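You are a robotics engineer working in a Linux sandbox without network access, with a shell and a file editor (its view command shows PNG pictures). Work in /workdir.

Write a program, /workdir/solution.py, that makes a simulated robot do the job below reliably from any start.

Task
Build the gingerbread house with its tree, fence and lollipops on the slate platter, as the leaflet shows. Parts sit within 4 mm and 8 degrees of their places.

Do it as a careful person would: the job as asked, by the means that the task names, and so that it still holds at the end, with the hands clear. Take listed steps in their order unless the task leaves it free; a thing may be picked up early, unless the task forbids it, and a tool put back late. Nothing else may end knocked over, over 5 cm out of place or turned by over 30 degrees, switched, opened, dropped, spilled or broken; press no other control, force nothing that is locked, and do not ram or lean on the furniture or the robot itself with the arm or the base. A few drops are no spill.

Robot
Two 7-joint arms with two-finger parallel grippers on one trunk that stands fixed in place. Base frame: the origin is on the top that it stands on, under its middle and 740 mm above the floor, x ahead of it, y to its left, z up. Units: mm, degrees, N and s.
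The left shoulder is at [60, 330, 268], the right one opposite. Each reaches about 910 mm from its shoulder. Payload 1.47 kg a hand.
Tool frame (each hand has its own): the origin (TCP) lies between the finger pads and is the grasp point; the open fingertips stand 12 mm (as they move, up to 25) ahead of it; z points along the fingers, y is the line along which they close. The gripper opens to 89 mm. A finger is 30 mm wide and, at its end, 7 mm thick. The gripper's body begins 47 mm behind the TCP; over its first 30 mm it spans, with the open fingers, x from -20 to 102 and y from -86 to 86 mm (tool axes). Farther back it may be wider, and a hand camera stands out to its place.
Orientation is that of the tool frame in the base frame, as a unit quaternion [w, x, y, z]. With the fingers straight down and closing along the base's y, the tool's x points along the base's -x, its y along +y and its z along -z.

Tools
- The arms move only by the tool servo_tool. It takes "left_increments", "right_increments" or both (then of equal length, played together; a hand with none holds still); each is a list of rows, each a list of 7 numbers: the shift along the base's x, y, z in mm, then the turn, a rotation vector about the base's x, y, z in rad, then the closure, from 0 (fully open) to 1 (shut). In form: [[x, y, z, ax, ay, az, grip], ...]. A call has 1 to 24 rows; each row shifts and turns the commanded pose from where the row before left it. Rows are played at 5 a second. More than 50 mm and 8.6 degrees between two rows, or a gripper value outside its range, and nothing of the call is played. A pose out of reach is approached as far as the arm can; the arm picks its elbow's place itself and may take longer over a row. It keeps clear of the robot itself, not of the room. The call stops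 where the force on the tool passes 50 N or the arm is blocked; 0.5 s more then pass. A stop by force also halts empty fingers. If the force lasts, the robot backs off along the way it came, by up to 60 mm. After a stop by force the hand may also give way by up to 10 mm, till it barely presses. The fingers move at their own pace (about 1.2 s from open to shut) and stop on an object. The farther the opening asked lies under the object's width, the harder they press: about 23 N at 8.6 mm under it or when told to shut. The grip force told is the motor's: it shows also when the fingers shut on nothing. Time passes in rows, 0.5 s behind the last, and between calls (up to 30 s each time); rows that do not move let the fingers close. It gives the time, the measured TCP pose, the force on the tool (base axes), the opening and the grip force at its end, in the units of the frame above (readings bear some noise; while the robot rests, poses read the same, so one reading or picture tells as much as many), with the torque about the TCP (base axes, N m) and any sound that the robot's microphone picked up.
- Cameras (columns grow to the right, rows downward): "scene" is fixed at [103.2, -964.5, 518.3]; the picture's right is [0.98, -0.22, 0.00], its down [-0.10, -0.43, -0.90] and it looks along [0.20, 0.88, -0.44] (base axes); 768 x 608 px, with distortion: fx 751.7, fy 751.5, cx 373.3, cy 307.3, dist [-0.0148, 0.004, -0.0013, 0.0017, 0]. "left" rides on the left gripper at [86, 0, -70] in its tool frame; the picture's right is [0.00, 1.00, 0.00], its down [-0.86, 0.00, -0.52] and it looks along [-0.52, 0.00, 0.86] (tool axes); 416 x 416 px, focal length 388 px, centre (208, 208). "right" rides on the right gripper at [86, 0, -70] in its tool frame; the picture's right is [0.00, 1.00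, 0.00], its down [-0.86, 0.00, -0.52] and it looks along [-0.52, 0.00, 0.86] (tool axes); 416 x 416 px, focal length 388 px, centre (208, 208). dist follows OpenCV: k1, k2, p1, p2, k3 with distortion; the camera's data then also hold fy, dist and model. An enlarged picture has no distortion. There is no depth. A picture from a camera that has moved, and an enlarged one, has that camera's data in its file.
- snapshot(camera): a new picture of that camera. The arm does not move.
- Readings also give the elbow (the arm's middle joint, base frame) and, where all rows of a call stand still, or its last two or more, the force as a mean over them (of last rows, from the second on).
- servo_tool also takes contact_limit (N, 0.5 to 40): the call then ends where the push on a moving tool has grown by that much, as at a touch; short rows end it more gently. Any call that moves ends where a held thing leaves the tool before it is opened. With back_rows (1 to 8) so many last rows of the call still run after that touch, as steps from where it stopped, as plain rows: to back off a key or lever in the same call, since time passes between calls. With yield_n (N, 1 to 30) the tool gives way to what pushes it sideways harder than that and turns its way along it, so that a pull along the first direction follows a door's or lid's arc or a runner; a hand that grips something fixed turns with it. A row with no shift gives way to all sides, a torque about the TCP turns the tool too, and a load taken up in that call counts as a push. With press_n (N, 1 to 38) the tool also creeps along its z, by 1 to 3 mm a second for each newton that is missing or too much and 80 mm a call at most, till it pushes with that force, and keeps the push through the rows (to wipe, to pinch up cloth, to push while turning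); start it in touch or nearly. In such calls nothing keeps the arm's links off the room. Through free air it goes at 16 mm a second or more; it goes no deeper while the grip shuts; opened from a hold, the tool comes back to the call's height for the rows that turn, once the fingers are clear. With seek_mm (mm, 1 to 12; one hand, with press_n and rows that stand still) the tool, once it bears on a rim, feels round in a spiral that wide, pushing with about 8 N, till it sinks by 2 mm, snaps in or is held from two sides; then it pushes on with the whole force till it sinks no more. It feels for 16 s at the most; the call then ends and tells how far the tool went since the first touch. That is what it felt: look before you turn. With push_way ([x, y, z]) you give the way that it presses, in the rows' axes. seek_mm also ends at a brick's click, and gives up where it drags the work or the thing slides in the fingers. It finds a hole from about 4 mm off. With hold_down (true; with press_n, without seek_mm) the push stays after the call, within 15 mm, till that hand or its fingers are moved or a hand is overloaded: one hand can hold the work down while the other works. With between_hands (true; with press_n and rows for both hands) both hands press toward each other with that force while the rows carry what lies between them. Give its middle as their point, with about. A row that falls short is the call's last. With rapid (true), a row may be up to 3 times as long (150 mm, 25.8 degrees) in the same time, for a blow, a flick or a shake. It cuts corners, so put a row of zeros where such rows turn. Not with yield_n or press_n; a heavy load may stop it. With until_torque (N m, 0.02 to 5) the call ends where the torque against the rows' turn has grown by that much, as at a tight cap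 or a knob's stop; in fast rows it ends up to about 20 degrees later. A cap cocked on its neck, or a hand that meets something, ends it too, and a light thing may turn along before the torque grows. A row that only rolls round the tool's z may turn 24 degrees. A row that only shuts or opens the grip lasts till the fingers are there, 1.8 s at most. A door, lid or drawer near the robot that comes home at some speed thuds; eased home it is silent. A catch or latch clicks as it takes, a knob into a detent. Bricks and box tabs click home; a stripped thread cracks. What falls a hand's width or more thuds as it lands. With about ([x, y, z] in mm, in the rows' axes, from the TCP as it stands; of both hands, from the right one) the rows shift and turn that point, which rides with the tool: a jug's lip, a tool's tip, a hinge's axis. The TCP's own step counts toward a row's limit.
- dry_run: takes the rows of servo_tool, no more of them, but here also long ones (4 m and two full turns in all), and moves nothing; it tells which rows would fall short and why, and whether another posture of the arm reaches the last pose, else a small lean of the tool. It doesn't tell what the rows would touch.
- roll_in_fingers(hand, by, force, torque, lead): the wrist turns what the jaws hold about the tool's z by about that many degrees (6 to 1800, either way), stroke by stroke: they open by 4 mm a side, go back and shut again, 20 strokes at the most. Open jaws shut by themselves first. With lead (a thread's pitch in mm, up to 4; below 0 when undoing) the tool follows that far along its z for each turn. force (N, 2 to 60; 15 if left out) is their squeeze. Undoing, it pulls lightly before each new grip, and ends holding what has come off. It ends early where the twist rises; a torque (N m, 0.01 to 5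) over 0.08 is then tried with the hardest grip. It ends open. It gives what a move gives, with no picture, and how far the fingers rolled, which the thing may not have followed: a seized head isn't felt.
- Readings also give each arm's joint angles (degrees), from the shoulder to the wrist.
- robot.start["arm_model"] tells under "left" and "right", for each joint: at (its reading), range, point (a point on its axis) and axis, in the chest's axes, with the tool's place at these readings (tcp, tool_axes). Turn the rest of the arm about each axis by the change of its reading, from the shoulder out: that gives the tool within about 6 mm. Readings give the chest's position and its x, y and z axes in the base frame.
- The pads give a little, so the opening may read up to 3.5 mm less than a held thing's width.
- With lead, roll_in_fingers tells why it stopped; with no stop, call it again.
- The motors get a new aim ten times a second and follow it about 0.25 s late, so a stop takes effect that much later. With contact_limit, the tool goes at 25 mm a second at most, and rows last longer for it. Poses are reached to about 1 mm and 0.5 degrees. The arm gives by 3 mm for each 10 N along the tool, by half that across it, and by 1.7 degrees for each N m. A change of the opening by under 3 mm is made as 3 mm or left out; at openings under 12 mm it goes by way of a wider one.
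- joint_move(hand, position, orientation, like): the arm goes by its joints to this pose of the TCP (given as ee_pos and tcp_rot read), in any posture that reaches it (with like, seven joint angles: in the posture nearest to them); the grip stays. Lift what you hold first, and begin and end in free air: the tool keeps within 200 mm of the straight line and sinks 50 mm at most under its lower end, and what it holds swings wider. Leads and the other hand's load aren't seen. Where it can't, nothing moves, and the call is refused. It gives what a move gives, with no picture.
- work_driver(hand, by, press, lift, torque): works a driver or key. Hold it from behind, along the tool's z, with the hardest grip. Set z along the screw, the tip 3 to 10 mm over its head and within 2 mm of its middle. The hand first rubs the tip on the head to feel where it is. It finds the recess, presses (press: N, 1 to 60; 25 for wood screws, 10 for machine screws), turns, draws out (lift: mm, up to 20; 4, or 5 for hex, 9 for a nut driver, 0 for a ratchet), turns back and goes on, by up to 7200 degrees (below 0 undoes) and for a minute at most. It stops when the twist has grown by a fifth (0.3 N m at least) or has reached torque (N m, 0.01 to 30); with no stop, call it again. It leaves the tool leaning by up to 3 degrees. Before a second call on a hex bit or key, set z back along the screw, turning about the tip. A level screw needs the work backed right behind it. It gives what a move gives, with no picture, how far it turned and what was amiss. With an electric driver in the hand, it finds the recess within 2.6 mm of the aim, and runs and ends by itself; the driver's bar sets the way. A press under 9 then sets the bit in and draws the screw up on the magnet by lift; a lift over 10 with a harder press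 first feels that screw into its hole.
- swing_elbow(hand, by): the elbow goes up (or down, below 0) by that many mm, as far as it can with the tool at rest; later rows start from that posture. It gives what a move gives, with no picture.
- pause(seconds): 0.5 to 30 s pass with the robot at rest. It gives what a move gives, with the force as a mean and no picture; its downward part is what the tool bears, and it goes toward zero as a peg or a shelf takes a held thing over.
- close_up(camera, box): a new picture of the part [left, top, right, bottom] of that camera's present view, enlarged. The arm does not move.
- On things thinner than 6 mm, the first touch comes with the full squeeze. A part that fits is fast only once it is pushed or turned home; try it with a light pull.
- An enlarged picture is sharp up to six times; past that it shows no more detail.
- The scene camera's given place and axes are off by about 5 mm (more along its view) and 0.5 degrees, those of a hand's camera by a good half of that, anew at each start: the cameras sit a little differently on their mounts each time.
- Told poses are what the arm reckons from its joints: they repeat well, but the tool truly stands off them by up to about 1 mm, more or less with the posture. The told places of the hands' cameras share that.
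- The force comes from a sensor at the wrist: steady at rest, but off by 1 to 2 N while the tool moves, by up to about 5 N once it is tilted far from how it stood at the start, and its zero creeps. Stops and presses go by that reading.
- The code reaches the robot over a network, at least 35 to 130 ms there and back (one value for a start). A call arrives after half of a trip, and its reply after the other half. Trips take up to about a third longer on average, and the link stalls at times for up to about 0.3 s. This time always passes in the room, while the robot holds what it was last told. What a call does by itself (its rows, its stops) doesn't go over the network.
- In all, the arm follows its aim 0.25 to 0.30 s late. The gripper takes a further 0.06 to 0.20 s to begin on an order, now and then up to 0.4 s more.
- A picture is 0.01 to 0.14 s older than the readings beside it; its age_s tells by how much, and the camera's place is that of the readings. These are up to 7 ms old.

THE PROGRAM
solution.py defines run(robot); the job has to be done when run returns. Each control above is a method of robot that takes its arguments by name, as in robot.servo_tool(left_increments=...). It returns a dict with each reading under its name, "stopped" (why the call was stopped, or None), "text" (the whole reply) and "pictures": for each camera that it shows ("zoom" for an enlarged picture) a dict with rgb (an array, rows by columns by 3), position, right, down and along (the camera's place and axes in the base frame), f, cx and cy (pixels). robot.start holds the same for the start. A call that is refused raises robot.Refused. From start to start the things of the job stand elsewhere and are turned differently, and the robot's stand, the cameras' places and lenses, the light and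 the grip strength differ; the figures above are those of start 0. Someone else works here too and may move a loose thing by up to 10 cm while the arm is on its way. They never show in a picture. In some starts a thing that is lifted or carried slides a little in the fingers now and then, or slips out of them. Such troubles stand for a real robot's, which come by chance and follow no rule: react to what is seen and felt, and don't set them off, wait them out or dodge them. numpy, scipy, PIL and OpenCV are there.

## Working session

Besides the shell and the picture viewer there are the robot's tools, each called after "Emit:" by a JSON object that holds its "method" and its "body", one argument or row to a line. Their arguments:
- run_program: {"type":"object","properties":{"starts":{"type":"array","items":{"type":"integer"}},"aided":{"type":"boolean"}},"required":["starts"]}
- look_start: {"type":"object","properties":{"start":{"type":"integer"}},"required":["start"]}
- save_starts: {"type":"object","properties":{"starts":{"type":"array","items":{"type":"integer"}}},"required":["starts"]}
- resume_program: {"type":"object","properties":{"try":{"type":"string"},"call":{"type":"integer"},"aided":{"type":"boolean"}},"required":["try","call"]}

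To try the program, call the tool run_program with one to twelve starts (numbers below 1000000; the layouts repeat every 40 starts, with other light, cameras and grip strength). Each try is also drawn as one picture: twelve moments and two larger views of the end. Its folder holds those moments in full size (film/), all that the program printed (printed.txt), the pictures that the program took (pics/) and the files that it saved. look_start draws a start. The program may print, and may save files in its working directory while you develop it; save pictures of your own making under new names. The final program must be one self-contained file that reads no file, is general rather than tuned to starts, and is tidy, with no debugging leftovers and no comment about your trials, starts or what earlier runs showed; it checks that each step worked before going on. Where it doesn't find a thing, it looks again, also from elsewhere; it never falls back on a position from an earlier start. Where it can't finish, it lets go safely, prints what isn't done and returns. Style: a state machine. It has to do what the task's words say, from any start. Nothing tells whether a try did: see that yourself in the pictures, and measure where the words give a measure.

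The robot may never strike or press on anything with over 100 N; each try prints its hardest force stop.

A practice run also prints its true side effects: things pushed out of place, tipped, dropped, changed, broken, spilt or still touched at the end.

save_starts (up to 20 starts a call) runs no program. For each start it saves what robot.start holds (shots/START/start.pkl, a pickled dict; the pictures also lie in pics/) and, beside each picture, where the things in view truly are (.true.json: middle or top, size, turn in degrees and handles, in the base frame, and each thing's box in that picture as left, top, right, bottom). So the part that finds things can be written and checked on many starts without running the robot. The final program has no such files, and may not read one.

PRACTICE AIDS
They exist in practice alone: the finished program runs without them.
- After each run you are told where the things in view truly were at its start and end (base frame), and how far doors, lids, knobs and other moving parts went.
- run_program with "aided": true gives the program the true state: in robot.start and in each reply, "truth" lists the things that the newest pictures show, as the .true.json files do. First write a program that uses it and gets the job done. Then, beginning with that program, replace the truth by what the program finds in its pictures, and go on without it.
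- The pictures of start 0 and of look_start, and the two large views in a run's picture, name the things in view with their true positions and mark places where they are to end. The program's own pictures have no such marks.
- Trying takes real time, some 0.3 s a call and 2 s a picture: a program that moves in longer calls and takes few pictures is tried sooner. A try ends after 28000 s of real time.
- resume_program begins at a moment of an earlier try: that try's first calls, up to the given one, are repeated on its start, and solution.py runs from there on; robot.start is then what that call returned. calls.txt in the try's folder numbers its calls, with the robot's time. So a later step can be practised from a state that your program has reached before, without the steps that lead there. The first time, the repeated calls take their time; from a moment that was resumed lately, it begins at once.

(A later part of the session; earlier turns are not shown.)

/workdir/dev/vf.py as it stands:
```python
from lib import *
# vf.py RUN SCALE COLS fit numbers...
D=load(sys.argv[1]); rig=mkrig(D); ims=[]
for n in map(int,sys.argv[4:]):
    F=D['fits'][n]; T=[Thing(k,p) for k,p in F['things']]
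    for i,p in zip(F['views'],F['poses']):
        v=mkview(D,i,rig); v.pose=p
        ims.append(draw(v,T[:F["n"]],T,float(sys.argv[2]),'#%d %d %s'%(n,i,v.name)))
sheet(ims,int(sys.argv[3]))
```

```bash
cd /workdir/dev; cat src/09_plan.py
```

```text
# ----------------------------------------------------------------------------- grasps

APPROACH = 70.0
STANDOFF = 15.0
NUDGE = 45.0


class Grasp:
    """A pose of the shut tool in a part's frame, the part's width between the fingers and how much less they are asked for."""

    def __init__(self, tool, width, cost=0.0, clearance=12.0, bite=1.9):
        self.tool, self.width, self.cost, self.bite = tool, width, cost, bite
        self.opening = min(width + clearance, FULL_OPENING)


def pinch(tips, width):
    """The tool pose whose fingertips' middle has the given pose."""
    return tips @ shift(z=-tip_reach(width))


def grasps(thing):
    """The usual ways to take a part so that it can be put in its place."""
    if thing.kind == "roof":
        return [Grasp(pinch(turn(Y, a) @ shift(y=4.5 + abs(lean) / 3.9) @ turn(X, 90) @ turn(Y, lean), 16), 16,
                      0.1 * (a % 90 > 0) + abs(lean) / 8, 16)
                for a in range(0, 360, 30) for lean in (0, -12, 12, -22, 22)]
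    if thing.kind == "candy stick":
        found = []
        for lean, roll, flip in itertools.product((0, -20, 20, -35, 35), (0, -10, 10), FLIPS):
            depth = min(3.0, 5.4 - abs(lean) / 4 - abs(roll) / 4.4)    # the fingers' corners stay over the stick's rest
            tips = turn(Y, 90) @ turn(X, roll) @ shift(9 * np.sign(lean), 0, depth) @ turn(Y, lean)
            found.append(Grasp(pinch(tips @ flip, 12), 12, abs(lean) / 12 + abs(roll) / 8))
        return found
    if thing.kind == "lollipop":
        found = []
        sides = likenesses(thing.kind)[::3] if thing.pose[2, 2] > 0.5 else [np.eye(4)]
        for side, lean, flip in itertools.product(sides, (0, 22, 30, 38, 46), FLIPS):
            tips = side @ turn(Y, 100 + lean) @ shift(lean / 4.6, 0, 6.0 - lean / 30)
            found.append(Grasp(pinch(tips @ flip, 19), 2 * BALL_RADIUS, (lean / 46) ** 2, 15))
        return found
    return face_grasps(thing, [0], [0], (22, 17, 14))


def face_grasps(thing, leans=range(-45, 46, 15), offsets=range(-42, 43, 14), depths=(22, 16)):
    """Grasps by a biscuit's faces, from above it or leaning in its plane, beside its middle by the offsets."""
    body, found = thing.model.filling(1500), []
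    area = np.prod((thing.model.high - thing.model.low)[::2]) / len(body)
    for lean, offset, depth in itertools.product(leans, offsets, depths):
        way = shift(z=thing.model.high[2] / 2) @ turn(Y, 180 + lean) @ shift(offset)
        across, _, along = apply(inverse(way), body).T
        along = along[np.abs(across) < 15]
        if len(along) and (along < along.min() + depth).sum() * area > 140:
            cost = (22 - depth) / 12 + abs(lean) / 30 + abs(offset) / 25
            found += [Grasp(pinch(way @ shift(z=along.min() + depth) @ flip, 6), 6, cost) for flip in FLIPS]
    return found


def edge_grasps(thing):
    """Grasps by opposite edges of a biscuit, from the face that is up."""
    corners = np.insert(thing.model.solids[0].outline, 1, 0, axis=1)
    rim = np.vstack([[a, *along_line(a, b, 1.0)] for a, b in zip(corners, np.roll(corners, -1, axis=0))])
    middle, found = thing.model.filling(500).mean(0) * Z, []
    for angle, offset in itertools.product(range(0, 360, 18), range(-60, 61, 6)):
        way = shift(*middle) @ turn(Y, angle) @ turn(X, np.copysign(90, thing.pose[2, 1])) @ shift(offset)
        across, along, _ = apply(inverse(way), rim).T
        between, beside = np.abs(across) < 14.5, np.abs(across) < 17.5
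        if between.sum() < 20:
            continue
        low, high = along[between].min(), along[between].max()
        touches = [across[between & (np.abs(along - end) < 0.4)] for end in (low, high)]
        first, last = max(map(min, touches)), min(map(max, touches))
        steepness = max(low - along[beside].min(), along[beside].max() - high)
        if 20 < high - low < 78 and last - first > -3 and steepness < 1.4:
            lever = max(first + offset, -last - offset, 0)
            for depth in (6.0, 2.2, 1.0):
                tips = way @ shift(0, (low + high) / 2, depth)
                cost = lever / 15 + ramp(last - first, 12, 0) + ramp(depth, 3, 1)
                found.append(Grasp(pinch(tips, high - low), high - low, cost, 10, 4.5))
    return found


def loose_grasps(thing):
    """The ways to take a part that is only to be handed over or laid down elsewhere."""
    found = []
    if thing.model.is_biscuit:
        return edge_grasps(thing) + face_grasps(thing, range(0, 360, 30), depths=[16])
    if thing.kind == "lollipop":
        leans = [(0, 0), (0, 9), (15, 3.3), (15, 9), (30, 6.5), (30, 9.5), (42, 9.5), (55, 9.5)]
        for azimuth, (lean, offset), side, roll in itertools.product(range(0, 360, 15), leans, (-1, 1), (0, -12, 12, -21, 21)):
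            tips = shift(*thing.pose[:3, 3]) @ turn(Z, azimuth) @ turn(Y, 180 + side * lean) @ turn(X, roll) \
                @ shift(side * offset, 0, 6.0 - lean / 30 - abs(roll) / 7)
            cost = abs(dot(tips[:3, 1], thing.pose[:3, 2])) + offset / 10 + abs(roll) / 8
            found.append(Grasp(inverse(thing.pose) @ pinch(tips, 19), 2 * BALL_RADIUS, cost, 10 - abs(roll) / 7))
        for grip, lean, depth, flip in itertools.product((24, 17, 11), (0, -15), (3.5, 1.5, 0), FLIPS):
            tips = z_along(thing.pose[:3, 2] * (X + Y), apply(thing.pose, (grip - STEM_LENGTH) * Z)) @ turn(Y, 90 + lean)
            found.append(Grasp(inverse(thing.pose) @ pinch(tips @ shift(15, 0, depth + 1) @ flip, 4.5), 4.5, 4 - grip / 12 - depth / 4, 6))
        return found
    if thing.kind == "candy stick":
        for end, lean, roll, flip in itertools.product((-56, 56), (0, -25, 25), (0, -22, 22, -34, 34), FLIPS):
            tips = turn(Y, 90) @ shift(x=end * 47 / 56) @ turn(X, roll) @ turn(Y, lean) @ shift(end * 9 / 56, 0, 3.0) @ flip
            found.append(Grasp(pinch(tips, 12), 12, 2 + abs(lean) / 20 + abs(roll) / 20, 8))
    return grasps(thing) + found


def likenesses(kind):
    """The turns that leave a part as it is."""
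    if kind == "roof":
        return [np.eye(4), turn(Y, 180)]
    if kind == "candy stick":
        return [turn(Z, roll) @ turn(X, flip) for roll in (0, -25, 25) for flip in (0, 180)]
    return [turn(Z, a) for a in range(0, 360, 20 if kind == "lollipop" else 180)]


def misfit(thing, goal):
    """By how many mm and degrees a part is off a goal."""
    if thing.kind == "lollipop":
        return gap(thing.pose, goal)[0], angle_between(thing.pose[:3, 2], goal[:3, 2])
    distance = np.linalg.norm(thing.middle - Thing(thing.kind, goal).middle)
    if thing.kind == "candy stick":
        return distance, min(angle_between(thing.pose[:3, 2], s * goal[:3, 2]) for s in (-1, 1))
    return distance, min(gap(thing.pose, goal @ likeness)[1] for likeness in likenesses(thing.kind))


def in_place(part, goal, strict=False):
    """A lollipop is judged by its ball, which tells its lean better than the thin stem does."""
    distance, angle = misfit(part, goal)
    reach, lean = (4.6, 12) if part.kind == "lollipop" else (4.0, 7)
    return distance < (3.3 if strict else reach) and angle < lean


# ----------------------------------------------------------------------------- plans

MEETING_SPOTS = np.array(list(itertools.product((200, 260, 330, 400), (-240, -160, -80, 0, 80), (80, 120, 180))), float)


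class Landing:
    """A pose on a base (or on the table) to which a part is let down from a height."""

    def __init__(self, kind, pose, height, base=None, cost=0.0):
        self.ghost, self.height, self.cost = Thing(kind, pose, base), height, cost

    @property
    def way(self):
        """Straight down; a roof panel comes a little aslant, between the ridge and the gables' hooks."""
        return -unit(self.ghost.pose[:3, 1] + 2 * Z) if self.ghost.kind == "roof" and self.ghost.base else -Z

    def above(self, height):
        return moved(self.ghost.pose, -height * self.way)


class Transfer:
    """One arm's plan to take a part and let it down at a landing, or to hold it up for the next Transfer."""

    def __init__(self, cost, arm, part, grasp, landing, pick_posture, place_posture, then=None):
        self.cost, self.arm, self.part, self.grasp, self.landing = cost, arm, part, grasp, landing
        self.pick_posture, self.place_posture, self.then = pick_posture, place_posture, then


def lean_cost(tool):
    lean = angle_between(tool[:3, 2], -Z)
    return (lean / 50) ** 2 if lean < 70 else np.inf


def plan_pick(rig, arm, part, grasp, things):
    """The cost of taking a part and the posture to begin at, or None. After two fumbles, a nudge is due."""
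    if rig.holder and rig.holder.held is part:
        return (0.0, None) if arm.held is part else None
    tool, known = part.pose @ grasp.tool, [thing for thing in things if thing.kind != "clutter"]
    reach = part.fumbles % 3 < 2 and plan_reach(arm, [tool @ shift(z=-APPROACH), tool], grasp.opening, known,
                                                rig.other_volume(arm, True))
    if not reach:
        return None
    hand = place_spheres(tool, hand_spheres(grasp.opening))
    room = min((thing.distance(hand[:, :3]) - hand[:, 3]).min() for thing in things)
    return reach[0] + (1 + 2 * part.fumbles) * ramp(room, 6, 0) + 4 * ramp(room, 3, -6), reach[1]


def plan_place(rig, arm, grasp, landing, things):
    """The cost of letting a part down and the posture to begin at, or None."""
    tools = [landing.above(height) @ grasp.tool for height in (landing.height + STANDOFF, 0)]
    return plan_reach(arm, tools, grasp.width + 8, things, rig.other_volume(arm, True))


def plan_transfer(rig, part, options, landings, things):
    """The cheapest Transfer of a part, with one of the grasps, to one of the landings; or None."""
    rest = [t for t in things if t is not part]
    best, limit = None, np.inf
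    for grasp, arm in itertools.product(sorted(options, key=lambda g: g.cost), rig.arms.values()):
        costs = [grasp.cost + landing.cost + lean_cost(landing.ghost.pose @ grasp.tool) for landing in landings]
        pick = min(costs, default=np.inf) < limit and plan_pick(rig, arm, part, grasp, things)
        for landing, cost in zip(landings, costs):
            place = pick and cost + pick[0] < limit and plan_place(rig, arm, grasp, landing, rest)
            if place and cost + pick[0] + place[0] < limit:
                best = Transfer(cost + pick[0] + place[0], arm, part, grasp, landing, pick[1], place[1])
                limit = best.cost - 0.05
    return best


def plan_relay(rig, part, options, spots, landings, things):
    """The cheapest Transfer of a part to a spot on the table from which it can go to a landing; or None."""
    rest, stops = [t for t in things if t is not part], []
    for spot, degrees in itertools.product(spots, range(0, 360, 60)):
        pose = shift(*spot) @ turn(Z, degrees) @ lying(part.kind)
        ghost = Thing(part.kind, pose)
        onward = plan_transfer(rig, ghost, grasps(ghost), landings, rest + [ghost])
        if onward:
            stops.append((onward.cost, pose))
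    rolls = likenesses(part.kind) if part.kind == "candy stick" else [np.eye(4)]
    stops = [Landing(part.kind, pose @ roll, 12, cost=cost)
             for cost, pose in sorted(stops, key=lambda stop: stop[0])[:12] for roll in rolls]
    return plan_transfer(rig, part, options, stops, things)


def plan_rest(rig, part, options, spots, things):
    """A Transfer, with one of the grasps, that puts a part on the table just as it hangs from the hand; or None."""
    for grasp in sorted(options, key=lambda g: g.cost):
        hanging = POINTING_DOWN @ inverse(grasp.tool)
        low = min(lowest(place_spheres(hanging, part.model.spheres())),
                  lowest(place_spheres(POINTING_DOWN, hand_spheres(grasp.width + 8))) - 1)
        stops = [Landing(part.kind, shift(*spot, -low) @ turn(Z, degrees) @ hanging, 12)
                 for spot, degrees in itertools.product(spots, range(0, 360, 60))]
        plan = plan_transfer(rig, part, [grasp], stops, things)
        if plan:
            return plan
    return None


def present_grasp(arm):
    return Grasp(inverse(arm.grip), arm.opening + 0.4)


def hands_gap(given, taken):
    """The least gap between two hands at a part while one comes and the other goes, and while either is away."""
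    giver, taker = (np.array([place_spheres(grasp.tool @ shift(z=-back), hand_spheres(grasp.opening))
                              for back in (0, 15, 35, APPROACH)]) for grasp in (given, taken))
    gaps = np.array([sphere_gap(taker, giver[0]), sphere_gap(giver, taker[0])])
    return gaps.min(), gaps[:, -1].min()


def plan_meeting(rig, giver, part, given, taken, things):
    """The part's pose and the giver's and the taker's posture for a hand-over in the air, low over bare table; or None."""
    taker, options = rig.other(giver), []
    between = z_along(given.tool[:3, 2] - taken.tool[:3, 2], (given.tool + taken.tool)[:3, 3] / 2)
    for spot, degrees, roll in itertools.product(MEETING_SPOTS, (0, -30, 30), range(0, 360, 30)):
        pose = z_along(heading(bearing(taker.shoulder - giver.shoulder) + degrees), spot) @ turn(Z, roll) @ inverse(between)
        rising = max((pose @ grasp.tool)[2, 2] for grasp in (given, taken))
        if rising < 0.2:
            options.append((spot[2] / 60 + 4 * rising + abs(degrees) / 60 + np.linalg.norm(spot - part.middle) / 300, pose))
    below = np.array([(*pose[:2, 3], 35) for _, pose in options])
    costs = [cost for cost, _ in options] + 3 * ramp(np.min([thing.distance(below) for thing in things], axis=0), 90, 20)
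    for _, pose in (options[i] for i in np.argsort(costs)):
        if room_gap(place_spheres(pose, part.model.spheres()), things).min() > 25:
            give, take = ([pose @ grasp.tool @ shift(z=-APPROACH), pose @ grasp.tool] for grasp in (given, taken))
            if min(hand_slack(tools[0], 40, things)[1] for tools in (give, take)) > 15:
                offer = plan_reach(giver, give[::-1], given.opening, things, rig.other_volume(giver, True))
                fetch = offer and plan_reach(taker, take, taken.opening, things, giver.volume(posture=offer[1]))
                if fetch and offer[0] + fetch[0] < 6:
                    return pose, offer[1], fetch[1]
    return None


def plan_handover(rig, part, options, landings, things):
    """The cheapest Transfer of a biscuit, with one of the grasps, to the other hand and so to a landing; or None."""
    rest, pairs = [t for t in things if t is not part], []
    for giver in rig.arms.values():
        taker = rig.other(giver)
        picks = [(grasp, plan_pick(rig, giver, part, grasp, things)) for grasp in options]
        picks = sorted([(grasp.cost + pick[0], grasp, pick[1]) for grasp, pick in picks if pick], key=lambda p: p[0])
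        for taken in (grasps(part) if part.kind == "roof" else face_grasps(part, depths=[20])) if picks else []:
            fitting = []
            for cost, given, posture in picks[:40]:
                near, apart = hands_gap(given, taken)
                if near > 8 and apart > 46:
                    fitting.append((cost + 2 * ramp(near, 25, 8), given, posture))
            places = [(plan_place(rig, taker, taken, landing, rest), landing) for landing in landings if fitting]
            for (place, landing), (cost, given, posture) in itertools.product(places, fitting):
                if place:
                    onward = Transfer(taken.cost + place[0], taker, part, taken, landing, None, place[1])
                    pairs.append(Transfer(cost + onward.cost, giver, part, given, None, posture, None, onward))
    for plan in sorted(pairs, key=lambda pair: pair.cost)[:12]:
        meeting = plan_meeting(rig, plan.arm, part, plan.grasp, plan.then.grasp, rest)
        if meeting:
            pose, plan.place_posture, plan.then.pick_posture = meeting
            plan.landing = Landing(part.kind, pose, 0)
            return plan
    return None


def plan_nudge(rig, part, things, inland, former):
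    """An arm, its first posture and the ends of a level push by shut fingers that gives a part more room; or None.

    The part is to ram nothing, nor to get nearer to the table's edge (inland tells how far a point is from that).
    It should get away from the robot's columns, and not return to its former places.
    """
    rest, options = [t for t in things if t is not part], []
    spheres, fingers = place_spheres(part.pose, part.model.spheres()), hand_spheres(0)[:FINGER_SPHERES]
    columns = np.array([thing.pose[:3, 3] for thing in rest if thing.kind in ("trunk", "arm foot")])
    for degrees in bearing(np.cross(Z, part.pose[:3, 1])) + np.arange(0, 360, 15):
        way = heading(degrees)
        places = part.middle + np.outer((0, NUDGE), way)
        rooms = room_gap(spheres + np.outer(np.linspace(0, NUDGE, 16), (*way, 0))[:, None] + (0, 0, 1, 0), rest)
        if rooms[1:].min() < min(rooms[0].min(), 0) - 2 or inland(places[1]) < min(inland(places[0]), 10):
            continue
        remoteness = ramp(np.linalg.norm(places[:, None] - columns, axis=-1), 100, 230).sum(1)
        gain = np.diff(np.minimum(rooms[[0, -1]], 30).mean(1) + 30 * remoteness)[0]
        gain -= sum(8 * ramp(np.linalg.norm(places[1] - place), 35, 15) for place in former)
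        for aside, height, lean, yaw in itertools.product((0, -9, 9, -18, 18), (2.8, 11, 20), (0, 25), range(0, 360, 90)):
            tips = shift(*part.middle[:2]) @ turn(Z, degrees) @ shift(y=aside) @ turn(Y, lean) @ turn(Z, yaw)
            tool = pinch(tips @ POINTING_DOWN, 0)
            tool = moved(tool, (lowest(spheres) + height + lean / 25 - lowest(place_spheres(tool, fingers))) * Z)
            backs = np.arange(90, 0, -3)
            gaps = part.distance(apply(tool, fingers[:, :3]) - backs[:, None, None] * way) - fingers[:, 3]
            if gaps.min() < -1.5:
                back = backs[np.argmax(gaps.min(1) < 0)]
                cost = abs(aside) / 10 + height / 20 + lean / 15 - gain / 2
                options.append((cost, [moved(tool, (d - back) * way) for d in (-10, NUDGE)]))
    for _, (start, end) in sorted(options, key=lambda option: option[0]):
        if min(hand_slack(start, 0, things)) > 1.2 + min(part.fumbles, 4) / 4:
            plans = [(plan_reach(arm, [moved(start, APPROACH * Z), start, end], 0, rest, rig.other_volume(arm, True)), arm)
                     for arm in rig.arms.values()]
            if any(plan for plan, _ in plans):
                (_, posture), arm = min((pair for pair in plans if pair[0]), key=lambda pair: pair[0][0])
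                return arm, posture, start, end
    return None
```

```bash
cd /workdir/dev; cat src/10_stock.py; cat t55.py; cat t31.py
```

```text
# ----------------------------------------------------------------------------- keeping track

OVERVIEW = {"left": [(200, 110), (440, 90)], "right": [(200, -190), (440, -200), (440, -500), (210, -520)]}
NUDGED = Doubt((1.5, 1.5, 0.2), (0.1, 0.1, 0.5))


def spread_out(points, spacing):
    """The points, in their order, that lie no nearer than the spacing to an earlier kept one."""
    kept = []
    for point in points:
        if all(np.linalg.norm(point - other) > spacing for other in kept):
            kept.append(point)
    return kept


def colour_cast(views):
    """How much redder and yellower than it is a camera's views show the table between the arms."""
    points = np.insert(np.mgrid[100:300:10, -300:300:10].reshape(2, -1).T, 2, 0, axis=1)
    seen = [shades(view.colours(points[None])[0, view.frames(view.project(points))]) for view in views]
    return np.array([0, *(np.median(np.hstack(seen)[1:], axis=1) - TABLE_TINT)])


def clutter(views, things):
    """A thing that stands wherever most views show neither the bare table, nor a known thing, nor the wide floor."""
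    grid = np.mgrid[90:620:8, -640:340:8].T
    points = np.insert(grid.reshape(-1, 2), 2, 0, axis=1)
    votes = 100 * (np.min([thing.distance(points) for thing in things], axis=0) < 20)
    for view in views:
        (light, *tints), framed = shades_at(view, points)
        plain = (np.abs(np.transpose(tints) - TABLE_TINT).max(1) < 0.17) & (light > view.table[0] - 1.5)
        votes += framed * ~hidden(view.pose[:3, 3], points, things + view.fingers, view.robot) * (2 * plain - 1)
    marked = cv2.erode((votes <= 0).reshape(grid.shape[:2]).astype(np.uint8), np.ones((2, 2)))
    _, patches = cv2.connectedComponents(marked)
    marked[np.bincount(patches.ravel())[patches] > 500] = 0
    return Thing("clutter", np.eye(4), model=Model(Clutter(Footprint(marked, grid[0, 0], 8))))


class Table:
    """What is known to be on the table, and the looking that tells it."""

    def __init__(self, rig):
        self.rig = rig
        self.things = [Thing("trunk", np.eye(4))]
        self.things += [Thing("arm foot", shift(*arm.shoulder[:2])) for arm in rig.arms.values()]
        # Till the leaflet has been seen, the arms keep out of the far side's lower part.
        self.unseen = [Thing("leaflet", shift(420, y) @ turn(Y, LEAFLET_LEAN)) for y in (-100, -400)]
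        self.clutter = []
        self.sides = itertools.cycle([(-65, 65, 0), (-100, 35, -30), (100, -35, 30)])

    def of(self, kind):
        return [thing for thing in self.things if thing.kind == kind]

    @property
    def platter(self):
        return self.of("platter")[0]

    def parts(self):
        """The known parts of the kit that no hand holds."""
        return [thing for thing in self.obstacles() if thing.kind in KIT]

    def obstacles(self):
        held = [arm.held for arm in self.rig.arms.values()]
        return [thing for thing in self.things if thing not in held] + self.unseen + self.clutter

    def missing(self):
        return KIT - collections.Counter(thing.kind for thing in self.things)

    def picture(self, arm, target=None, radius=None):
        """A view from where the arm stands; with a target, enlarged to a radius round it."""
        self.rig.rest()
        if radius is None:
            reply = self.rig.robot.snapshot(camera=arm.side)
        else:
            p = apply(inverse(arm.tool @ CAMERA_MOUNT), target)
            half = int(np.clip(FOCAL_LENGTH * radius / max(p[2], 1), 35, PICTURE_SIZE / 2))
            column, row = np.clip(PICTURE_SIZE / 2 + FOCAL_LENGTH * p[:2] / max(p[2], 1), half, PICTURE_SIZE - half)
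            box = [int(column) - half, int(row) - half, int(column) + half, int(row) + half]
            reply = self.rig.robot.close_up(camera=arm.side, box=box)
        return View(next(iter(reply["pictures"].values())), arm, self.rig.arms.values())

    def visit(self, arms, points, options, sweep=(0, 0, 0)):
        """Takes one of the arms to the best viewpoint among (cost, tool pose) options. Tells which, or None.

        Room is left for the other arm to move by sweep.
        """
        things = self.obstacles()
        for _ in range(2):
            plans = {}
            for arm in arms:
                other, others = self.rig.other(arm), self.rig.other_volume(arm)
                others = np.vstack([others, others + (*sweep, 0)]) if any(sweep) else others
                plans[arm] = plan_view(arm, points, options, things, others, other.volume(hand_spheres(other.opening)))
            arm = min(arms, key=lambda a: plans[a][0])
            if plans[arm][1] is None:
                break
            try:
                self.rig.travel(arm, plans[arm][1], things)
                return arm
            except NoWay:
                continue
        return None

    def look(self, target, distance, azimuth, elevation, arms=None):
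        """A list of one view of a target, from about the given direction; empty where there is no way."""
        arms = arms or [arm for arm in self.rig.arms.values() if arm.held is None]
        options = [(abs(a) / 50 + abs(e) / 30, aiming(target, distance, azimuth + a, min(elevation + e, 90)))
                   for a in range(-80, 81, 20) for e in (-12, 0, 12, 24)]
        arm = self.visit(arms, target[None] + 30 * Z, options)
        return [self.picture(arm)] if arm else []

    def look_round(self, spot, distance):
        """Views of a spot from above and from three sides; other sides each time."""
        views, azimuths = self.look(spot, distance + 60, 0, 90), next(self.sides)
        for azimuth in azimuths:
            views += self.look(spot, distance, azimuth, 50)
        return views

    def overview(self, attempt):
        """Views of the whole table from above; each further attempt takes them from elsewhere."""
        views, offset = [], 50 * min(attempt, 1) * heading(140 * attempt)[:2]
        for side, spots in OVERVIEW.items():
            arm = self.rig.arms[side]
            self.rig.park(self.rig.other(arm), self.obstacles())
            for x, y in np.add(spots, offset):
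                options = [(abs(a) / 20 + lean / 10, aiming((x, y, 0), 490, a, 90 - lean))
                           for a in (0, -20, 20) for lean in ((0, 5) if x < 300 else (5, 10))]
                if self.visit([arm], np.array([[x, y, 200.0]]), options):
                    views.append(self.picture(arm))
            self.rig.park(arm, self.obstacles())
            own = [view for view in views if view.arm is arm]
            if own and not arm.calibrated:
                arm.cast = colour_cast(own)
        return views

    def seek(self, views, patterns, region=TABLE):
        """Adds the things of the best fitting pattern to the known ones, and tells them."""
        found = find(views, patterns, self.things, region) or []
        self.things += found
        return found

    def calibrate(self, views):
        """Learns how the cameras sit on their mounts, from views of the platter from both sides."""
        centre = self.platter.middle
        for arm in self.rig.arms.values():
            views += self.look(centre, 290, -70, 65, [arm]) + self.look(centre, 290, 70, 65, [arm])
            self.rig.park(arm, self.obstacles())
        for reach in (16.0, 10.0, 8.0):
            Fit(views, {self.platter: RESTING}, self.things, reach, calibrate=True)

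    def seek_rack(self, views, kind):
        """Finds a rack with its biscuits, and makes sure of them from two more sides. Tells whether it did."""
        pattern = rack_pattern(kind, list(zip(PACKING[kind], CHANNELS)))
        found = self.seek(views, [pattern])
        if found:
            centre = found[0].pose[:3, 3] + 30 * Z
            views += self.look(centre, 330, -35, 55) + self.look(centre, 330, 35, 55)
            self.things = [thing for thing in self.things if thing not in found]
            if not self.seek(views, [pattern], (centre[:2] - 25, centre[:2] + 25)):
                self.things += found
        return bool(found)

    def seek_lying(self, views):
        """Seeks the missing parts where they may lie level: on the table, the candy stick also on its rest."""
        for kind in list(self.missing().elements()):
            supports = (6, 0) if kind == "candy stick" else (0,)
            found = self.seek(views, [lying_pattern(kind, support) for support in supports])
            if found and kind == "candy stick" and found[0].pose[2, 3] > 9 and not self.of("stick rest"):
                pose = found[0].pose
                self.things.append(Thing("stick rest", shift(*pose[:2, 3]) @ turn(Z, bearing(pose[:3, 2]))))

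    def inland(self, point):
        """How far a point lies within the ring of things that stand on the table: beyond it, the floor may begin."""
        corners = np.vstack([apply(thing.pose, list(itertools.product(*zip(thing.model.low, thing.model.high))))
                             for thing in self.things if thing.kind not in KIT])
        ring = cv2.convexHull(corners[corners[:, 2] < 5, :2].astype(np.float32))
        return cv2.pointPolygonTest(ring, (float(point[0]), float(point[1])), True)

    def free_spots(self, near):
        """A few bare spots near a point with much room round them."""
        spots = np.array([(*spot, 15) for spot in itertools.product(range(150, 560, 15), range(-580, 200, 15))
                          if self.inland(spot) > 40])
        room = np.min([thing.distance(spots) for thing in self.obstacles()], axis=0)
        merit = np.minimum(room, 110) - 0.1 * np.linalg.norm(spots - near, axis=1)
        return spread_out([spots[i, :2] for i in np.argsort(-merit) if room[i] > 45], 70)[:5]

    def refit(self, views, part, others={}):
        """Fits a part that is thought to be at rest where it was. Tells the Fit; a poor one changes nothing."""
        before = {thing: thing.pose for thing in (*others, part)}
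        doubt, guesses = Doubt(1.5, 3), []
        if part.kind == "lollipop" and part.base is self.platter:
            hole = part.pose @ shift(z=MOUND_HEIGHT / 2 - STEM_LENGTH)
            doubt = Doubt(0.4, 8, centre=hole[:3, 3], colours=["candy"])
            guesses = [hole @ turn(heading(a), 9) @ inverse(hole) @ part.pose for a in (0, 120, 240)]
        elif part.model.is_biscuit:
            guesses = [part.pose @ turn(X, lean) for lean in (-11, 11)]
        fit = best_fit(views, {**others, part: doubt}, self.things, part, guesses)
        if fit.match[part] < GOOD_MATCH or fit.seen[part] < 40:
            for thing, pose in before.items():
                thing.pose = pose
        return fit

    def refit_base(self, views, base):
        """Checks the platter or a rack against the views, and finds it anew if it has been moved."""
        before, riders = base.pose, [(thing.kind, thing.offset) for thing in self.things if thing.base is base]
        fit = Fit(views, {base: NUDGED}, self.things)
        if fit.match[base] < GOOD_MATCH or (riders and base is not self.platter):
            base.pose = before
        if fit.seen[base] > 150 and fit.match[base] < 0.35:
            rest = [thing for thing in self.things if base not in (thing, thing.base)]
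            found = find(views, [platter_pattern() if base is self.platter else rack_pattern(base.kind, riders)], rest)
            base.pose = found[0].pose if found else before

    def refit_part(self, views, part):
        """Checks a part against the views, or more of them: it is forgotten if it is gone, and serves no step if it has shifted."""
        before = part.pose
        fit = self.refit(views, part)
        if 60 < fit.seen[part] < 200 and fit.match[part] < 0.35:
            views += self.look(part.middle, 280, -40, 55) + self.look(part.middle, 280, 40, 55)
            fit = self.refit(views, part)
        if fit.seen[part] > 60 and fit.match[part] < 0.35:
            self.things.remove(part)
        elif part.step and in_place(part, self.platter.pose @ part.step.pose):
            part.pose = before
        else:
            part.step = None

    def take_stock(self, spot, distance=350):
        """Looks round a spot, checks the known things there and seeks the missing parts there."""
        views = self.look_round(np.append(spot[:2], 30), distance)
        for base in [self.platter, *(rack for kind in PACKING for rack in self.of(kind))]:
            self.refit_base(views, base)
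        for part in sorted(self.parts(), key=lambda part: -part.middle[2]):
            if not (part.step and covered(part, self.things)):
                self.refit_part(views, part)
        kinds = list(self.missing())
        while kinds:
            finds = [find_fallen(views, kind, self.things, (spot[:2] - 160, spot[:2] + 160)) for kind in kinds]
            self.things += filter(None, [max(finds, key=lambda found: found[0])[1]])
            kinds = [part.kind for _, part in finds if part and part.kind in self.missing()]

    def hunt(self, attempt):
        """Seeks the missing parts all over the table, with a closer look wherever their colour shows."""
        views = self.overview(attempt)
        self.seek_lying(views)
        for kind in self.missing():
            seeds = Stains(views, kind, self.things).seeds(TABLE, 20)
            nearest = np.argsort(np.linalg.norm(seeds - self.platter.middle, axis=1))
            for spot in spread_out(seeds[nearest], 120)[:5]:
                if kind in self.missing():
                    self.take_stock(spot)
from t50 import *
import sys
def describe(B):
    t0=time.process_time(); st=B.choose(); p=B.plan; dt=time.process_time()-t0
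    if not p:
        out=st.__name__
        for part in B.candidates():
            n=plan_nudge(B.rig,part,B.table.obstacles(),B.table.inland,B.fumbled)
            out+=' '+(str((n[0].side,(n[3]-n[2])[:3,3].round())) if n else 'none')
        return out+' cpu %.0f'%dt
    return '%s cost %.1f w %.0f %s to %s cpu %.0f'%(p.arm.side,p.cost,p.grasp.width,'HANDOVER' if p.then else 'direct' if p.landing.ghost.base else 'RELAY',p.landing.ghost.middle.round(),dt)
if __name__=='__main__':
  for a in sys.argv[1:]:
    run,fit,*n=a.split(':'); B,D,part=fallen_state(run,int(fit))
    B.fumbled=[part.middle]*int(n[0] if n else 0)
    print(a,part.kind,part.middle.round(),'->',describe(B))
    if B.plan: print('     tool z',(part.pose@B.plan.grasp.tool)[:3,2],'y',(part.pose@B.plan.grasp.tool)[:3,1])
from lib import *
import lib,time
def from_log(run,i):
    D=load(run)
    class R: start=D['start']
    B=Builder(R); l=D['log'][i]; T=B.table; T.things=[Thing(k,p) for k,p,s in l['things']]; T.unseen=[]; T.clutter=clutter_from(l['clutter'])
    for t,(k,p,s) in zip(T.things,l['things']):
        t.step=next((x for x in STEPS if x.name==s),None)
    for k,a in B.rig.arms.items(): a.floor=66; a.joints=l['joints'][k]; a.tool=l['tools'][k]; a.opening=l['openings'][k]; a.correction=l['corr'][k]; a.cast=l['cast'][k]; a.calibrated=True
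    B.step=next((x for x in STEPS if l['name'].endswith(x.name)),None)
    return B,D
if __name__=='__main__':
    np.set_printoptions(precision=2,suppress=True,linewidth=200)
    B,D=from_log('036_start2',82); T=B.table; rig=B.rig; things=T.obstacles()
    part=[t for t in T.of('roof') if not t.step][0]; print(part.pose)
    for i in (64,74,78,82,86): print(i,[(s,np.round(misfit(Thing(k,p),B.goal(next(x for x in STEPS if x.name=='left wall'))),1)) for k,p,s in D['log'][i]['things'] if k=='wall'])
    opts=loose_grasps(part); print(len(opts),len(edge_grasps(part)))
    for g in edge_grasps(part):
        tool=part.pose@g.tool
        print(round(g.cost,2),round(g.width),tool[:3,3],np.round(hand_slack(tool,g.opening,things),1),[bool(plan_pick(rig,a,part,g,things)) for a in rig.arms.values()])
```

```bash
cd /workdir/dev; cat src/11_machine.py
```

```text
# ----------------------------------------------------------------------------- the state machine

RIM_OFFSET = 2.2    # how far off its hole's axis a lollipop's ball is when the stem just leans on the rim
MIDWAY = (280, -20, 0)
MAX_SETBACKS = 14   # in one step
FAILURES = (Trouble, ValueError, IndexError)    # views that show too little can leave the numbers without a solution


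class Builder:
    """Each state is a method that returns the next state, or None at the end. A Trouble leads to recover."""

    def __init__(self, robot):
        self.rig = Rig(robot)
        self.table = Table(self.rig)
        self.step = self.plan = self.suspect = None
        self.watching, self.regrips = False, 0
        self.snags = 0       # troubles since the held part was taken
        self.fumbled = []    # where parts lay when a hand went for them, since one was last carried off
        self.setbacks = collections.Counter()

    def run(self):
        state = self.survey
        while state is not None:
            try:
                state = state()
            except FAILURES as trouble:
                print(f"{self.step.name if self.step else 'looking'}: {trouble}")
                self.setbacks[self.step] += 1
                state = self.recover if self.setbacks[self.step] < MAX_SETBACKS + 4 else self.finish

    # ------------------------------------------------------------------------- states

    def survey(self):
        """Finds the platter, the racks and the loose parts."""
        table = self.table
        views = table.overview(self.setbacks[None])
        if not table.of("platter") and not table.seek(views, [platter_pattern()]):
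            raise Trouble("the platter is not in sight")
        behind = table.platter.middle[:2] + [(80, -230), (280, 230)]
        if table.unseen and table.seek(views, [leaflet_pattern()], behind):
            table.unseen = []
        if not all(arm.calibrated for arm in self.rig.arms.values()):
            table.calibrate(views)
        for kind in PACKING:
            if not table.of(kind) and not table.seek_rack(views, kind):
                raise Trouble(f"the {kind} is not in sight")
        table.seek_lying(views)
        table.clutter = [clutter(views, table.things)]
        if table.missing():
            table.hunt(1)
        for arm in self.rig.arms.values():
            arm.floor = Clutter.HEIGHT + 20
        return self.choose

    def choose(self):
        """Plans the first step that isn't done, or the putting aside of a part that hinders it."""
        rig, table, holder = self.rig, self.table, self.rig.holder
        if not self.undone():
            return self.inspect
        self.step, self.plan = self.undone()[0], None
        hopeful, blocker = self.setbacks[self.step] < MAX_SETBACKS, self.blocker()
        for part in table.parts():
            part.fumbles = sum(np.linalg.norm(part.middle - place) < 12 for place in self.fumbled)
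        if holder:
            if hopeful and self.snags < 3 and not blocker and holder.held.kind == self.step.kind:
                self.plan = self.plan_step()
            self.plan = self.plan or self.plan_aside(holder.held, [present_grasp(holder)])
            if not self.plan:
                raise Trouble("there is no way to put the part down")
            return self.carry
        if not hopeful:
            return self.finish
        self.plan = self.plan_aside(blocker, loose_grasps(blocker)) if blocker else self.plan_step()
        return self.approach if self.plan else self.nudge

    def nudge(self):
        """Pushes a part that the fingers can't take to where they have more room."""
        rig, table, things = self.rig, self.table, self.table.obstacles()
        parts = [self.blocker()] if self.blocker() else self.candidates()
        for part in parts:
            self.suspect, plan = part.middle, plan_nudge(rig, part, things, table.inland, self.fumbled)
            self.fumbled.append(part.middle)
            if plan:
                arm, posture, start, end = plan
                rig.park(rig.other(arm), things)
                rig.jaws(arm, 0)
                rig.travel(arm, posture, things)
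                if not rig.glide(arm, [start], 2, contact_limit=4):
                    rig.glide(arm, [end], 3, contact_limit=5)
                rig.glide(arm, [moved(arm.tool, 4 * unit((start - end)[:3, 3])), moved(arm.tool, 2 * APPROACH * Z)], 12)
                table.things.remove(part)
                raise Trouble("the part had to be nudged")
        table.things = [thing for thing in table.things if thing not in parts]
        raise Trouble("no part is in sight and in reach")

    def approach(self):
        """Brings the hand over the part and makes sure of where that is."""
        rig, table, arm, part = self.rig, self.table, self.plan.arm, self.plan.part
        self.fumbled.append(part.middle)
        rig.park(rig.other(arm), table.obstacles())
        rig.jaws(arm, self.plan.grasp.opening)
        rig.travel(arm, self.plan.pick_posture, table.obstacles())
        seen = Thing(part.kind, part.pose)
        doubt = Doubt((3, 3, 0.4), (1, 1, 3))
        fit = Fit([table.picture(arm)], {seen: doubt}, [t for t in table.things if t is not part])
        if fit.match[seen] > 0.4:
            part.pose = seen.pose
        elif fit.seen[seen] > 30:
            raise Trouble("the part is not where it was")
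        return self.pick

    def pick(self):
        self.close_on(self.plan)
        self.plan.arm.hold(self.plan.part)
        self.snags = 0
        return self.carry

    def carry(self):
        rig, arm, things = self.rig, self.plan.arm, self.table.obstacles()
        self.lift(arm)
        rig.park(rig.other(arm), things)
        rig.carry(arm, self.plan.place_posture, things)
        self.watching, self.regrips, self.fumbled = False, 0, []
        if self.plan.then:
            return self.hand_over
        return self.align if self.plan.landing.ghost.base else self.set_down

    def hand_over(self):
        """The other hand takes the part, by a grasp with which it can be placed."""
        rig, table, part, giver, then = self.rig, self.table, self.plan.part, self.plan.arm, self.plan.then
        rig.jaws(then.arm, then.grasp.opening)
        rig.travel(then.arm, then.pick_posture, table.obstacles())
        if not fit_held([table.picture(giver), table.picture(then.arm)], giver, {}, table.things):
            raise Trouble("the part is not seen as expected")
        giver.hold(part)
        if hands_gap(present_grasp(giver), then.grasp)[0] < 4 or gap(then.arm.tool, part.pose @ then.grasp.tool)[1] > 25:
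            raise Trouble("the part has turned in the fingers")
        self.close_on(then)
        giver.held = None
        then.arm.hold(part)
        self.plan = then
        self.let_go(giver)
        return self.carry

    def set_down(self):
        """Lays the part on the table, to take it anew."""
        arm, landing = self.plan.arm, self.plan.landing
        self.rig.move(arm, [landing.above(landing.height + 8) @ inverse(arm.grip)], 8)
        self.rig.glide(arm, [landing.above(-1) @ inverse(arm.grip)], 1.5, contact_limit=4)
        self.let_go(arm)
        self.setbacks[self.step] += 1
        return self.choose

    def align(self):
        """Brings the part right over its place."""
        arm, part, landing = self.plan.arm, self.plan.part, self.plan.landing
        for attempt in range(5):
            self.measure(trust=6 * min(attempt, 1))
            distance, angle = gap(part.pose, landing.above(landing.height))
            if distance < 1.5 and angle < 1.5:
                part.upset = False
                return self.insert
            if angle > 18:
                raise Trouble("the part has turned in the fingers")
            self.rig.move(arm, [landing.above(landing.height) @ inverse(arm.grip)], 6)
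        raise Trouble("the part does not line up with its place")

    def insert(self):
        """Lets the part down till it touches; a lollipop only till its stem is well in the hole."""
        arm, part, landing = self.plan.arm, self.plan.part, self.plan.landing
        lollipop = part.kind == "lollipop"
        height = landing.height - 3
        for _ in range(3):
            tools = [landing.above(h) @ inverse(arm.grip) for h in (height, 1.5 if lollipop else -3)]
            self.rig.glide(arm, tools, 1.3, contact_limit=4)
            self.measure(trust=10)
            height = 1 - dot(part.middle - landing.ghost.middle, landing.way)
            part.pose = moved(part.pose, min(height - 1, 0) * landing.way)
            distance, angle = misfit(part, landing.ghost.pose)
            if distance < (5 if lollipop else 3) and angle < (11 if lollipop else 4):
                return self.prop if lollipop else self.release
            if angle > 15:
                break
            if part.kind == "roof":
                height = landing.height - 3
        raise Trouble("the part did not go home")

    def prop(self):
        """Rests a lollipop's stem against the rim of its hole: let go upright, it would topple and skid askew."""
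        arm, part, goal = self.plan.arm, self.plan.part, self.plan.landing.ghost.pose
        side = unit(arm.tool[:3, 1] * (X + Y))
        side *= -1 if dot(side, (part.pose - goal)[:3, 3]) > 0 else 1
        for offset in (0.7 * side + 0.3 * Z, RIM_OFFSET * side - 0.2 * Z):
            for _ in range(4):
                way = (moved(goal, offset) - part.pose)[:3, 3]
                if dot(way, side) < 0.4 and np.linalg.norm(np.cross(way, side)) < 0.9:
                    break
                self.rig.glide(arm, [moved(arm.tool, way)], 0.7)
        self.plan.grasp = Grasp(inverse(frame(arm.tool[:3, :3].T @ goal[:3, :3], arm.grip[:3, 3])), 2 * BALL_RADIUS, 0, 10)
        part.pose = goal
        return self.release

    def regrip(self):
        """Takes a lollipop that has skidded askew by its ball again, where it stands."""
        arm, part = self.plan.arm, self.plan.part
        part.pose = frame(self.plan.landing.ghost.pose[:3, :3], part.pose[:3, 3])
        self.rig.jaws(arm, self.plan.grasp.opening)
        self.close_on(self.plan)
        centred = dot(inverse(self.plan.grasp.tool)[:3, 3] - apply(inverse(arm.tool), part.pose[:3, 3]), Y)
        part.pose = moved(part.pose, centred * arm.tool[:3, 1])
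        arm.hold(part)
        self.regrips += 1
        return self.prop

    def release(self):
        self.plan.part.ride(self.table.platter)
        self.let_go(self.plan.arm)
        return self.check

    def check(self):
        """Makes sure that the part sits in its place; from more sides, where it seems not to."""
        table, arm, part = self.table, self.plan.arm, self.plan.part
        views = [table.picture(arm), table.picture(self.rig.other(arm), part.middle, 95)]
        for azimuth in (-60, 60, None):
            fit = table.refit(views, part, {table.platter: NUDGED})
            if fit.match[part] > GOOD_MATCH and in_place(part, self.goal(self.step), strict=True):
                part.step, self.plan = self.step, None
                for each in self.rig.arms.values():
                    each.shunned = []
                return self.choose
            askew = part.kind == "lollipop" and fit.match[part] > GOOD_MATCH and misfit(part, self.goal(self.step))[0] < 8
            if askew and len(views) == 2 and self.regrips < 5:
                return self.regrip
            if azimuth is not None:
                views += table.look(part.middle, 260, azimuth, 45)
        raise Trouble("the part does not sit right")

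    def recover(self):
        """Gets the hands clear after a trouble."""
        rig, table, holder = self.rig, self.table, self.rig.holder
        if self.plan:
            self.suspect = self.plan.part.middle
            self.plan.arm.shunned.append(self.plan.arm.joints)
        self.plan = None
        lost = holder.held if holder and holder.squeeze < SLACK_GRIP else None
        if lost:
            holder.held = None
        for arm in rig.arms.values():
            if arm.held is None and self.room(arm).min() < TRAVEL_MARGIN - 5:
                self.let_go(arm)
        if lost:
            table.things.remove(lost)
            rig.glide(holder, [moved(holder.tool, max(170 - holder.tool[2, 3], 0) * Z)], 12)
        elif holder:
            self.snags += 1
            self.lift(holder)
        if self.step is None:
            return self.survey if self.setbacks[None] < MAX_SETBACKS else self.finish
        return self.search

    def search(self):
        """Looks again round the spot of the trouble, then all over the table for what is missing."""
        table = self.table
        for arm in self.rig.arms.values():
            if arm.held is None:
                self.rig.park(arm, table.obstacles())
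        if self.suspect is not None:
            table.take_stock(self.suspect)
        if table.missing() and not self.rig.holder:
            table.hunt(self.setbacks[self.step] - 1)
        self.review()
        return self.choose

    def inspect(self):
        """Looks over the finished work."""
        self.suspect = self.table.platter.middle
        self.table.take_stock(self.suspect, 300)
        self.review()
        if self.undone():
            self.step = self.undone()[0]
            raise Trouble("the part is no longer in its place")
        return self.finish

    def finish(self):
        """Puts down what is still held, takes the hands away and reports."""
        for arm in self.rig.arms.values():
            try:
                if arm.held is not None:
                    self.rig.glide(arm, [moved(arm.tool, -arm.tool[2, 3] * Z)], 4, contact_limit=3)
                    self.let_go(arm)
                self.rig.park(arm, self.table.obstacles())
            except FAILURES as trouble:
                print(f"leaving: {trouble}")
        print(f"Not done: {', '.join(step.name for step in self.undone())}." if self.undone() else "The house is built.")
        return None

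    # ------------------------------------------------------------------------- what the states share

    def goal(self, step):
        return self.table.platter.pose @ step.pose

    def undone(self):
        return [step for step in STEPS if all(thing.step is not step for thing in self.table.things)]

    def review(self):
        """Notes which parts are in their places, by where they were last seen. A near miss is first tried anew."""
        for part in self.table.parts():
            strict = part.step is None and part.kind != "lollipop" and self.setbacks[self.step] < 3
            part.step = next((s for s in STEPS if s.kind == part.kind and in_place(part, self.goal(s), strict)), None)
            if part.step:
                part.upset = False
                part.ride(self.table.platter)

    def in_the_way(self):
        """The loose parts that lie where the step's part has to pass; first those of other kinds."""
        ghost, found = Thing(self.step.kind, self.goal(self.step)), []
        descent = np.arange(0, self.step.height, 4)[:, None, None] * Z
        for part in self.table.parts():
            spheres = place_spheres(part.pose, part.model.spheres())
            if part.step is None and (ghost.distance(spheres[:, :3] - descent) < spheres[:, 3] + 1).any():
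                found.append(part)
        return sorted(found, key=lambda part: part.kind == ghost.kind)

    def candidates(self):
        """The loose parts that would do for the step; only the one that lies in the way, if there is one."""
        parts = [part for part in self.table.of(self.step.kind) if part.step is None and not covered(part, self.table.things)]
        return [part for part in self.in_the_way() if part in parts] or parts

    def blocker(self):
        """A part that has to be put aside before the step can be done, or None."""
        parts = self.in_the_way()
        usable = [part.kind for part in parts] == [self.step.kind] and not self.rig.holder
        return parts[0] if parts and not usable else None

    def plan_step(self):
        """A Transfer for the step: straight to the place, else by the other hand or by a spot on the table."""
        rig, table, step, things = self.rig, self.table, self.step, self.table.obstacles()
        landings = [Landing(step.kind, self.goal(step) @ likeness, step.height, table.platter)
                    for likeness in likenesses(step.kind)]
        if rig.holder:
            parts, usual, loose = [rig.holder.held], *[lambda _: [present_grasp(rig.holder)]] * 2
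        else:
            parts, usual, loose = self.candidates(), grasps, loose_grasps
        planners = [lambda part: plan_transfer(rig, part, usual(part), landings, things)]
        if MODELS[step.kind].is_biscuit:
            if step.kind != "roof" and not rig.holder:
                planners.append(lambda part: plan_transfer(rig, part, face_grasps(part), landings, things))
            planners.append(lambda part: plan_handover(rig, part, loose(part), landings, things))
            if step.kind != "roof" and not rig.holder:
                planners.append(lambda part: self.plan_aside(part, edge_grasps(part)))
        if step.kind == "candy stick":
            planners.append(lambda part: plan_transfer(rig, part, loose(part), landings, things))
        if step.kind in ("roof", "candy stick", "lollipop"):
            spots = table.free_spots(table.platter.middle)
            planners.append(lambda part: plan_relay(rig, part, usual(part) + loose(part), spots, landings, things))
        for planner in planners:
            plans = list(filter(None, map(planner, parts)))
            if plans:
                return min(plans, key=lambda plan: plan.cost)
        return None

    def plan_aside(self, part, options):
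        """A Transfer, with one of the grasps, to a bare spot that both arms reach."""
        return plan_rest(self.rig, part, options, self.table.free_spots(MIDWAY), self.table.obstacles())

    def room(self, arm, offset=(0, 0, 0)):
        """The gaps between the things and the spheres of a hand with its load, were it shifted."""
        things = [thing for thing in self.table.things if thing is not arm.held]
        return room_gap(place_spheres(moved(arm.tool, offset), arm.load()), things)

    def lift(self, arm):
        """Raises a held part till it is clear of everything; aslant where something is in the way."""
        options = []
        for slant in (0, 1, 10):
            path = np.arange(0, 125, 5)[:, None] * unit(Z - slant * arm.tool[:3, 2])
            rooms = np.array([self.room(arm, offset) for offset in path])
            freedom = np.minimum(rooms.min(1), TRAVEL_MARGIN)
            end = np.argmax(freedom)
            pinching = (np.minimum(rooms[0], 2) - rooms[:end + 1]).max()
            options.append((0.1 * freedom[end] - max(pinching, 0) - min(slant, 1.5) * 2, path[end]))
        offset = max(options, key=lambda option: option[0])[1]
        if offset.any() and self.rig.glide(arm, [moved(arm.tool, offset)], 12):
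            raise Trouble("the part is caught")

    def close_on(self, plan):
        """Moves the open fingers round the part and shuts them gently."""
        rig, arm, tool = self.rig, plan.arm, plan.part.pose @ plan.grasp.tool
        ahead = apply(inverse(arm.tool), tool[:3, 3])[2]
        rig.move(arm, [tool @ shift(z=15 - min(ahead, APPROACH))])
        rig.glide(arm, [tool], 2.5, contact_limit=5)
        if gap(arm.tool, tool)[0] > 3:
            raise Trouble("the fingers did not get to the part")
        for bite in (plan.grasp.bite, plan.grasp.bite + 3):
            rig.jaws(arm, plan.grasp.width - bite)
            if arm.squeeze > 1.5 * SLACK_GRIP:
                return
        raise Trouble("the fingers closed on nothing")

    def let_go(self, arm):
        """Opens the fingers a little and draws them straight back."""
        arm.held = None
        self.rig.jaws(arm, max(arm.opening + 8, 14))
        if self.rig.glide(arm, [arm.tool @ shift(z=-APPROACH)], 12):
            raise Trouble("the hand is caught")

    def viewpoints(self, target, line, avoid):
        """The points that a camera is to see at a landing, and (cost, tool pose) options that look along a line.

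        Those cost more that look the way of an avoided view, or see the part against a like-coloured one.
        """
        platter, part, landing = self.table.platter, self.plan.part, self.plan.landing
        traced = part.model.spheres()[:, :3]
        beads = apply(platter.pose, platter.model.spheres()[::2, :3]) + 4 * Z
        rim = apply(landing.above(landing.height), traced)
        points = np.vstack([rim, apply(landing.above(4), traced[::2]), beads[np.linalg.norm(beads - target, axis=1) < 100]])
        alike = [thing for thing in self.table.parts() if thing.model.is_biscuit and part.model.is_biscuit]
        options = []
        for azimuth, elevation, distance in itertools.product(range(-180, 180, 20), (20, 30, 45, 60), (240, 320)):
            tool = aiming(target, distance, azimuth, elevation)
            blending = strikes(rim, unit(rim - (tool @ CAMERA_MOUNT)[:3, 3]), 300, alike).mean()
            cost = 5 * (1 - abs(dot(heading(azimuth), line))) + 6 * blending + abs(elevation - 30) / 40 + distance / 400
            cost += sum(5 * ramp(angle_between(heading(azimuth), view.pose[:3, 2] * (X + Y)), 60, 20) for view in avoid)
            options.append((cost, tool))
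        return points, options

    def watch(self, line, avoid):
        """A list of one view of the part and its place by the free hand, which first takes up a post if it has none."""
        table, free, part = self.table, self.rig.other(self.plan.arm), self.plan.part
        sweep = self.plan.landing.ghost.middle - part.middle
        target = part.middle + sweep / 2
        self.watching = self.watching or table.visit([free], *self.viewpoints(target, line, avoid), sweep) is not None
        return [table.picture(free, target, 70 if part.kind == "lollipop" else 95)] if self.watching else []

    def measure(self, trust=0.0):
        """Learns from both hands' cameras how the part sits in the fingers and where its place is."""
        table, arm, part = self.table, self.plan.arm, self.plan.part
        views, believed, platter = [table.picture(arm)], part.pose, table.platter.pose
        if part.kind == "lollipop" and not self.watching:    # its ball may have rolled any way between the pads
            views += self.watch(np.cross(Z, arm.tool[:3, 1]), [])
            self.watching = False
        for _ in range(3):
            views += self.watch(arm.tool[:3, 1], views[1:])
            if fit_held(views, arm, {table.platter: NUDGED}, table.things, trust):
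                return arm.hold(part)
            part.pose, table.platter.pose, self.watching = believed, platter, False
        raise Trouble("the part or the platter is not seen as expected")


def run(robot):
    Builder(robot).run()
```

```bash
cd /workdir/dev; python3 vf.py 053_start141 1 4 37 47 2>&1 | tail -3
```

```text
(no output)
```

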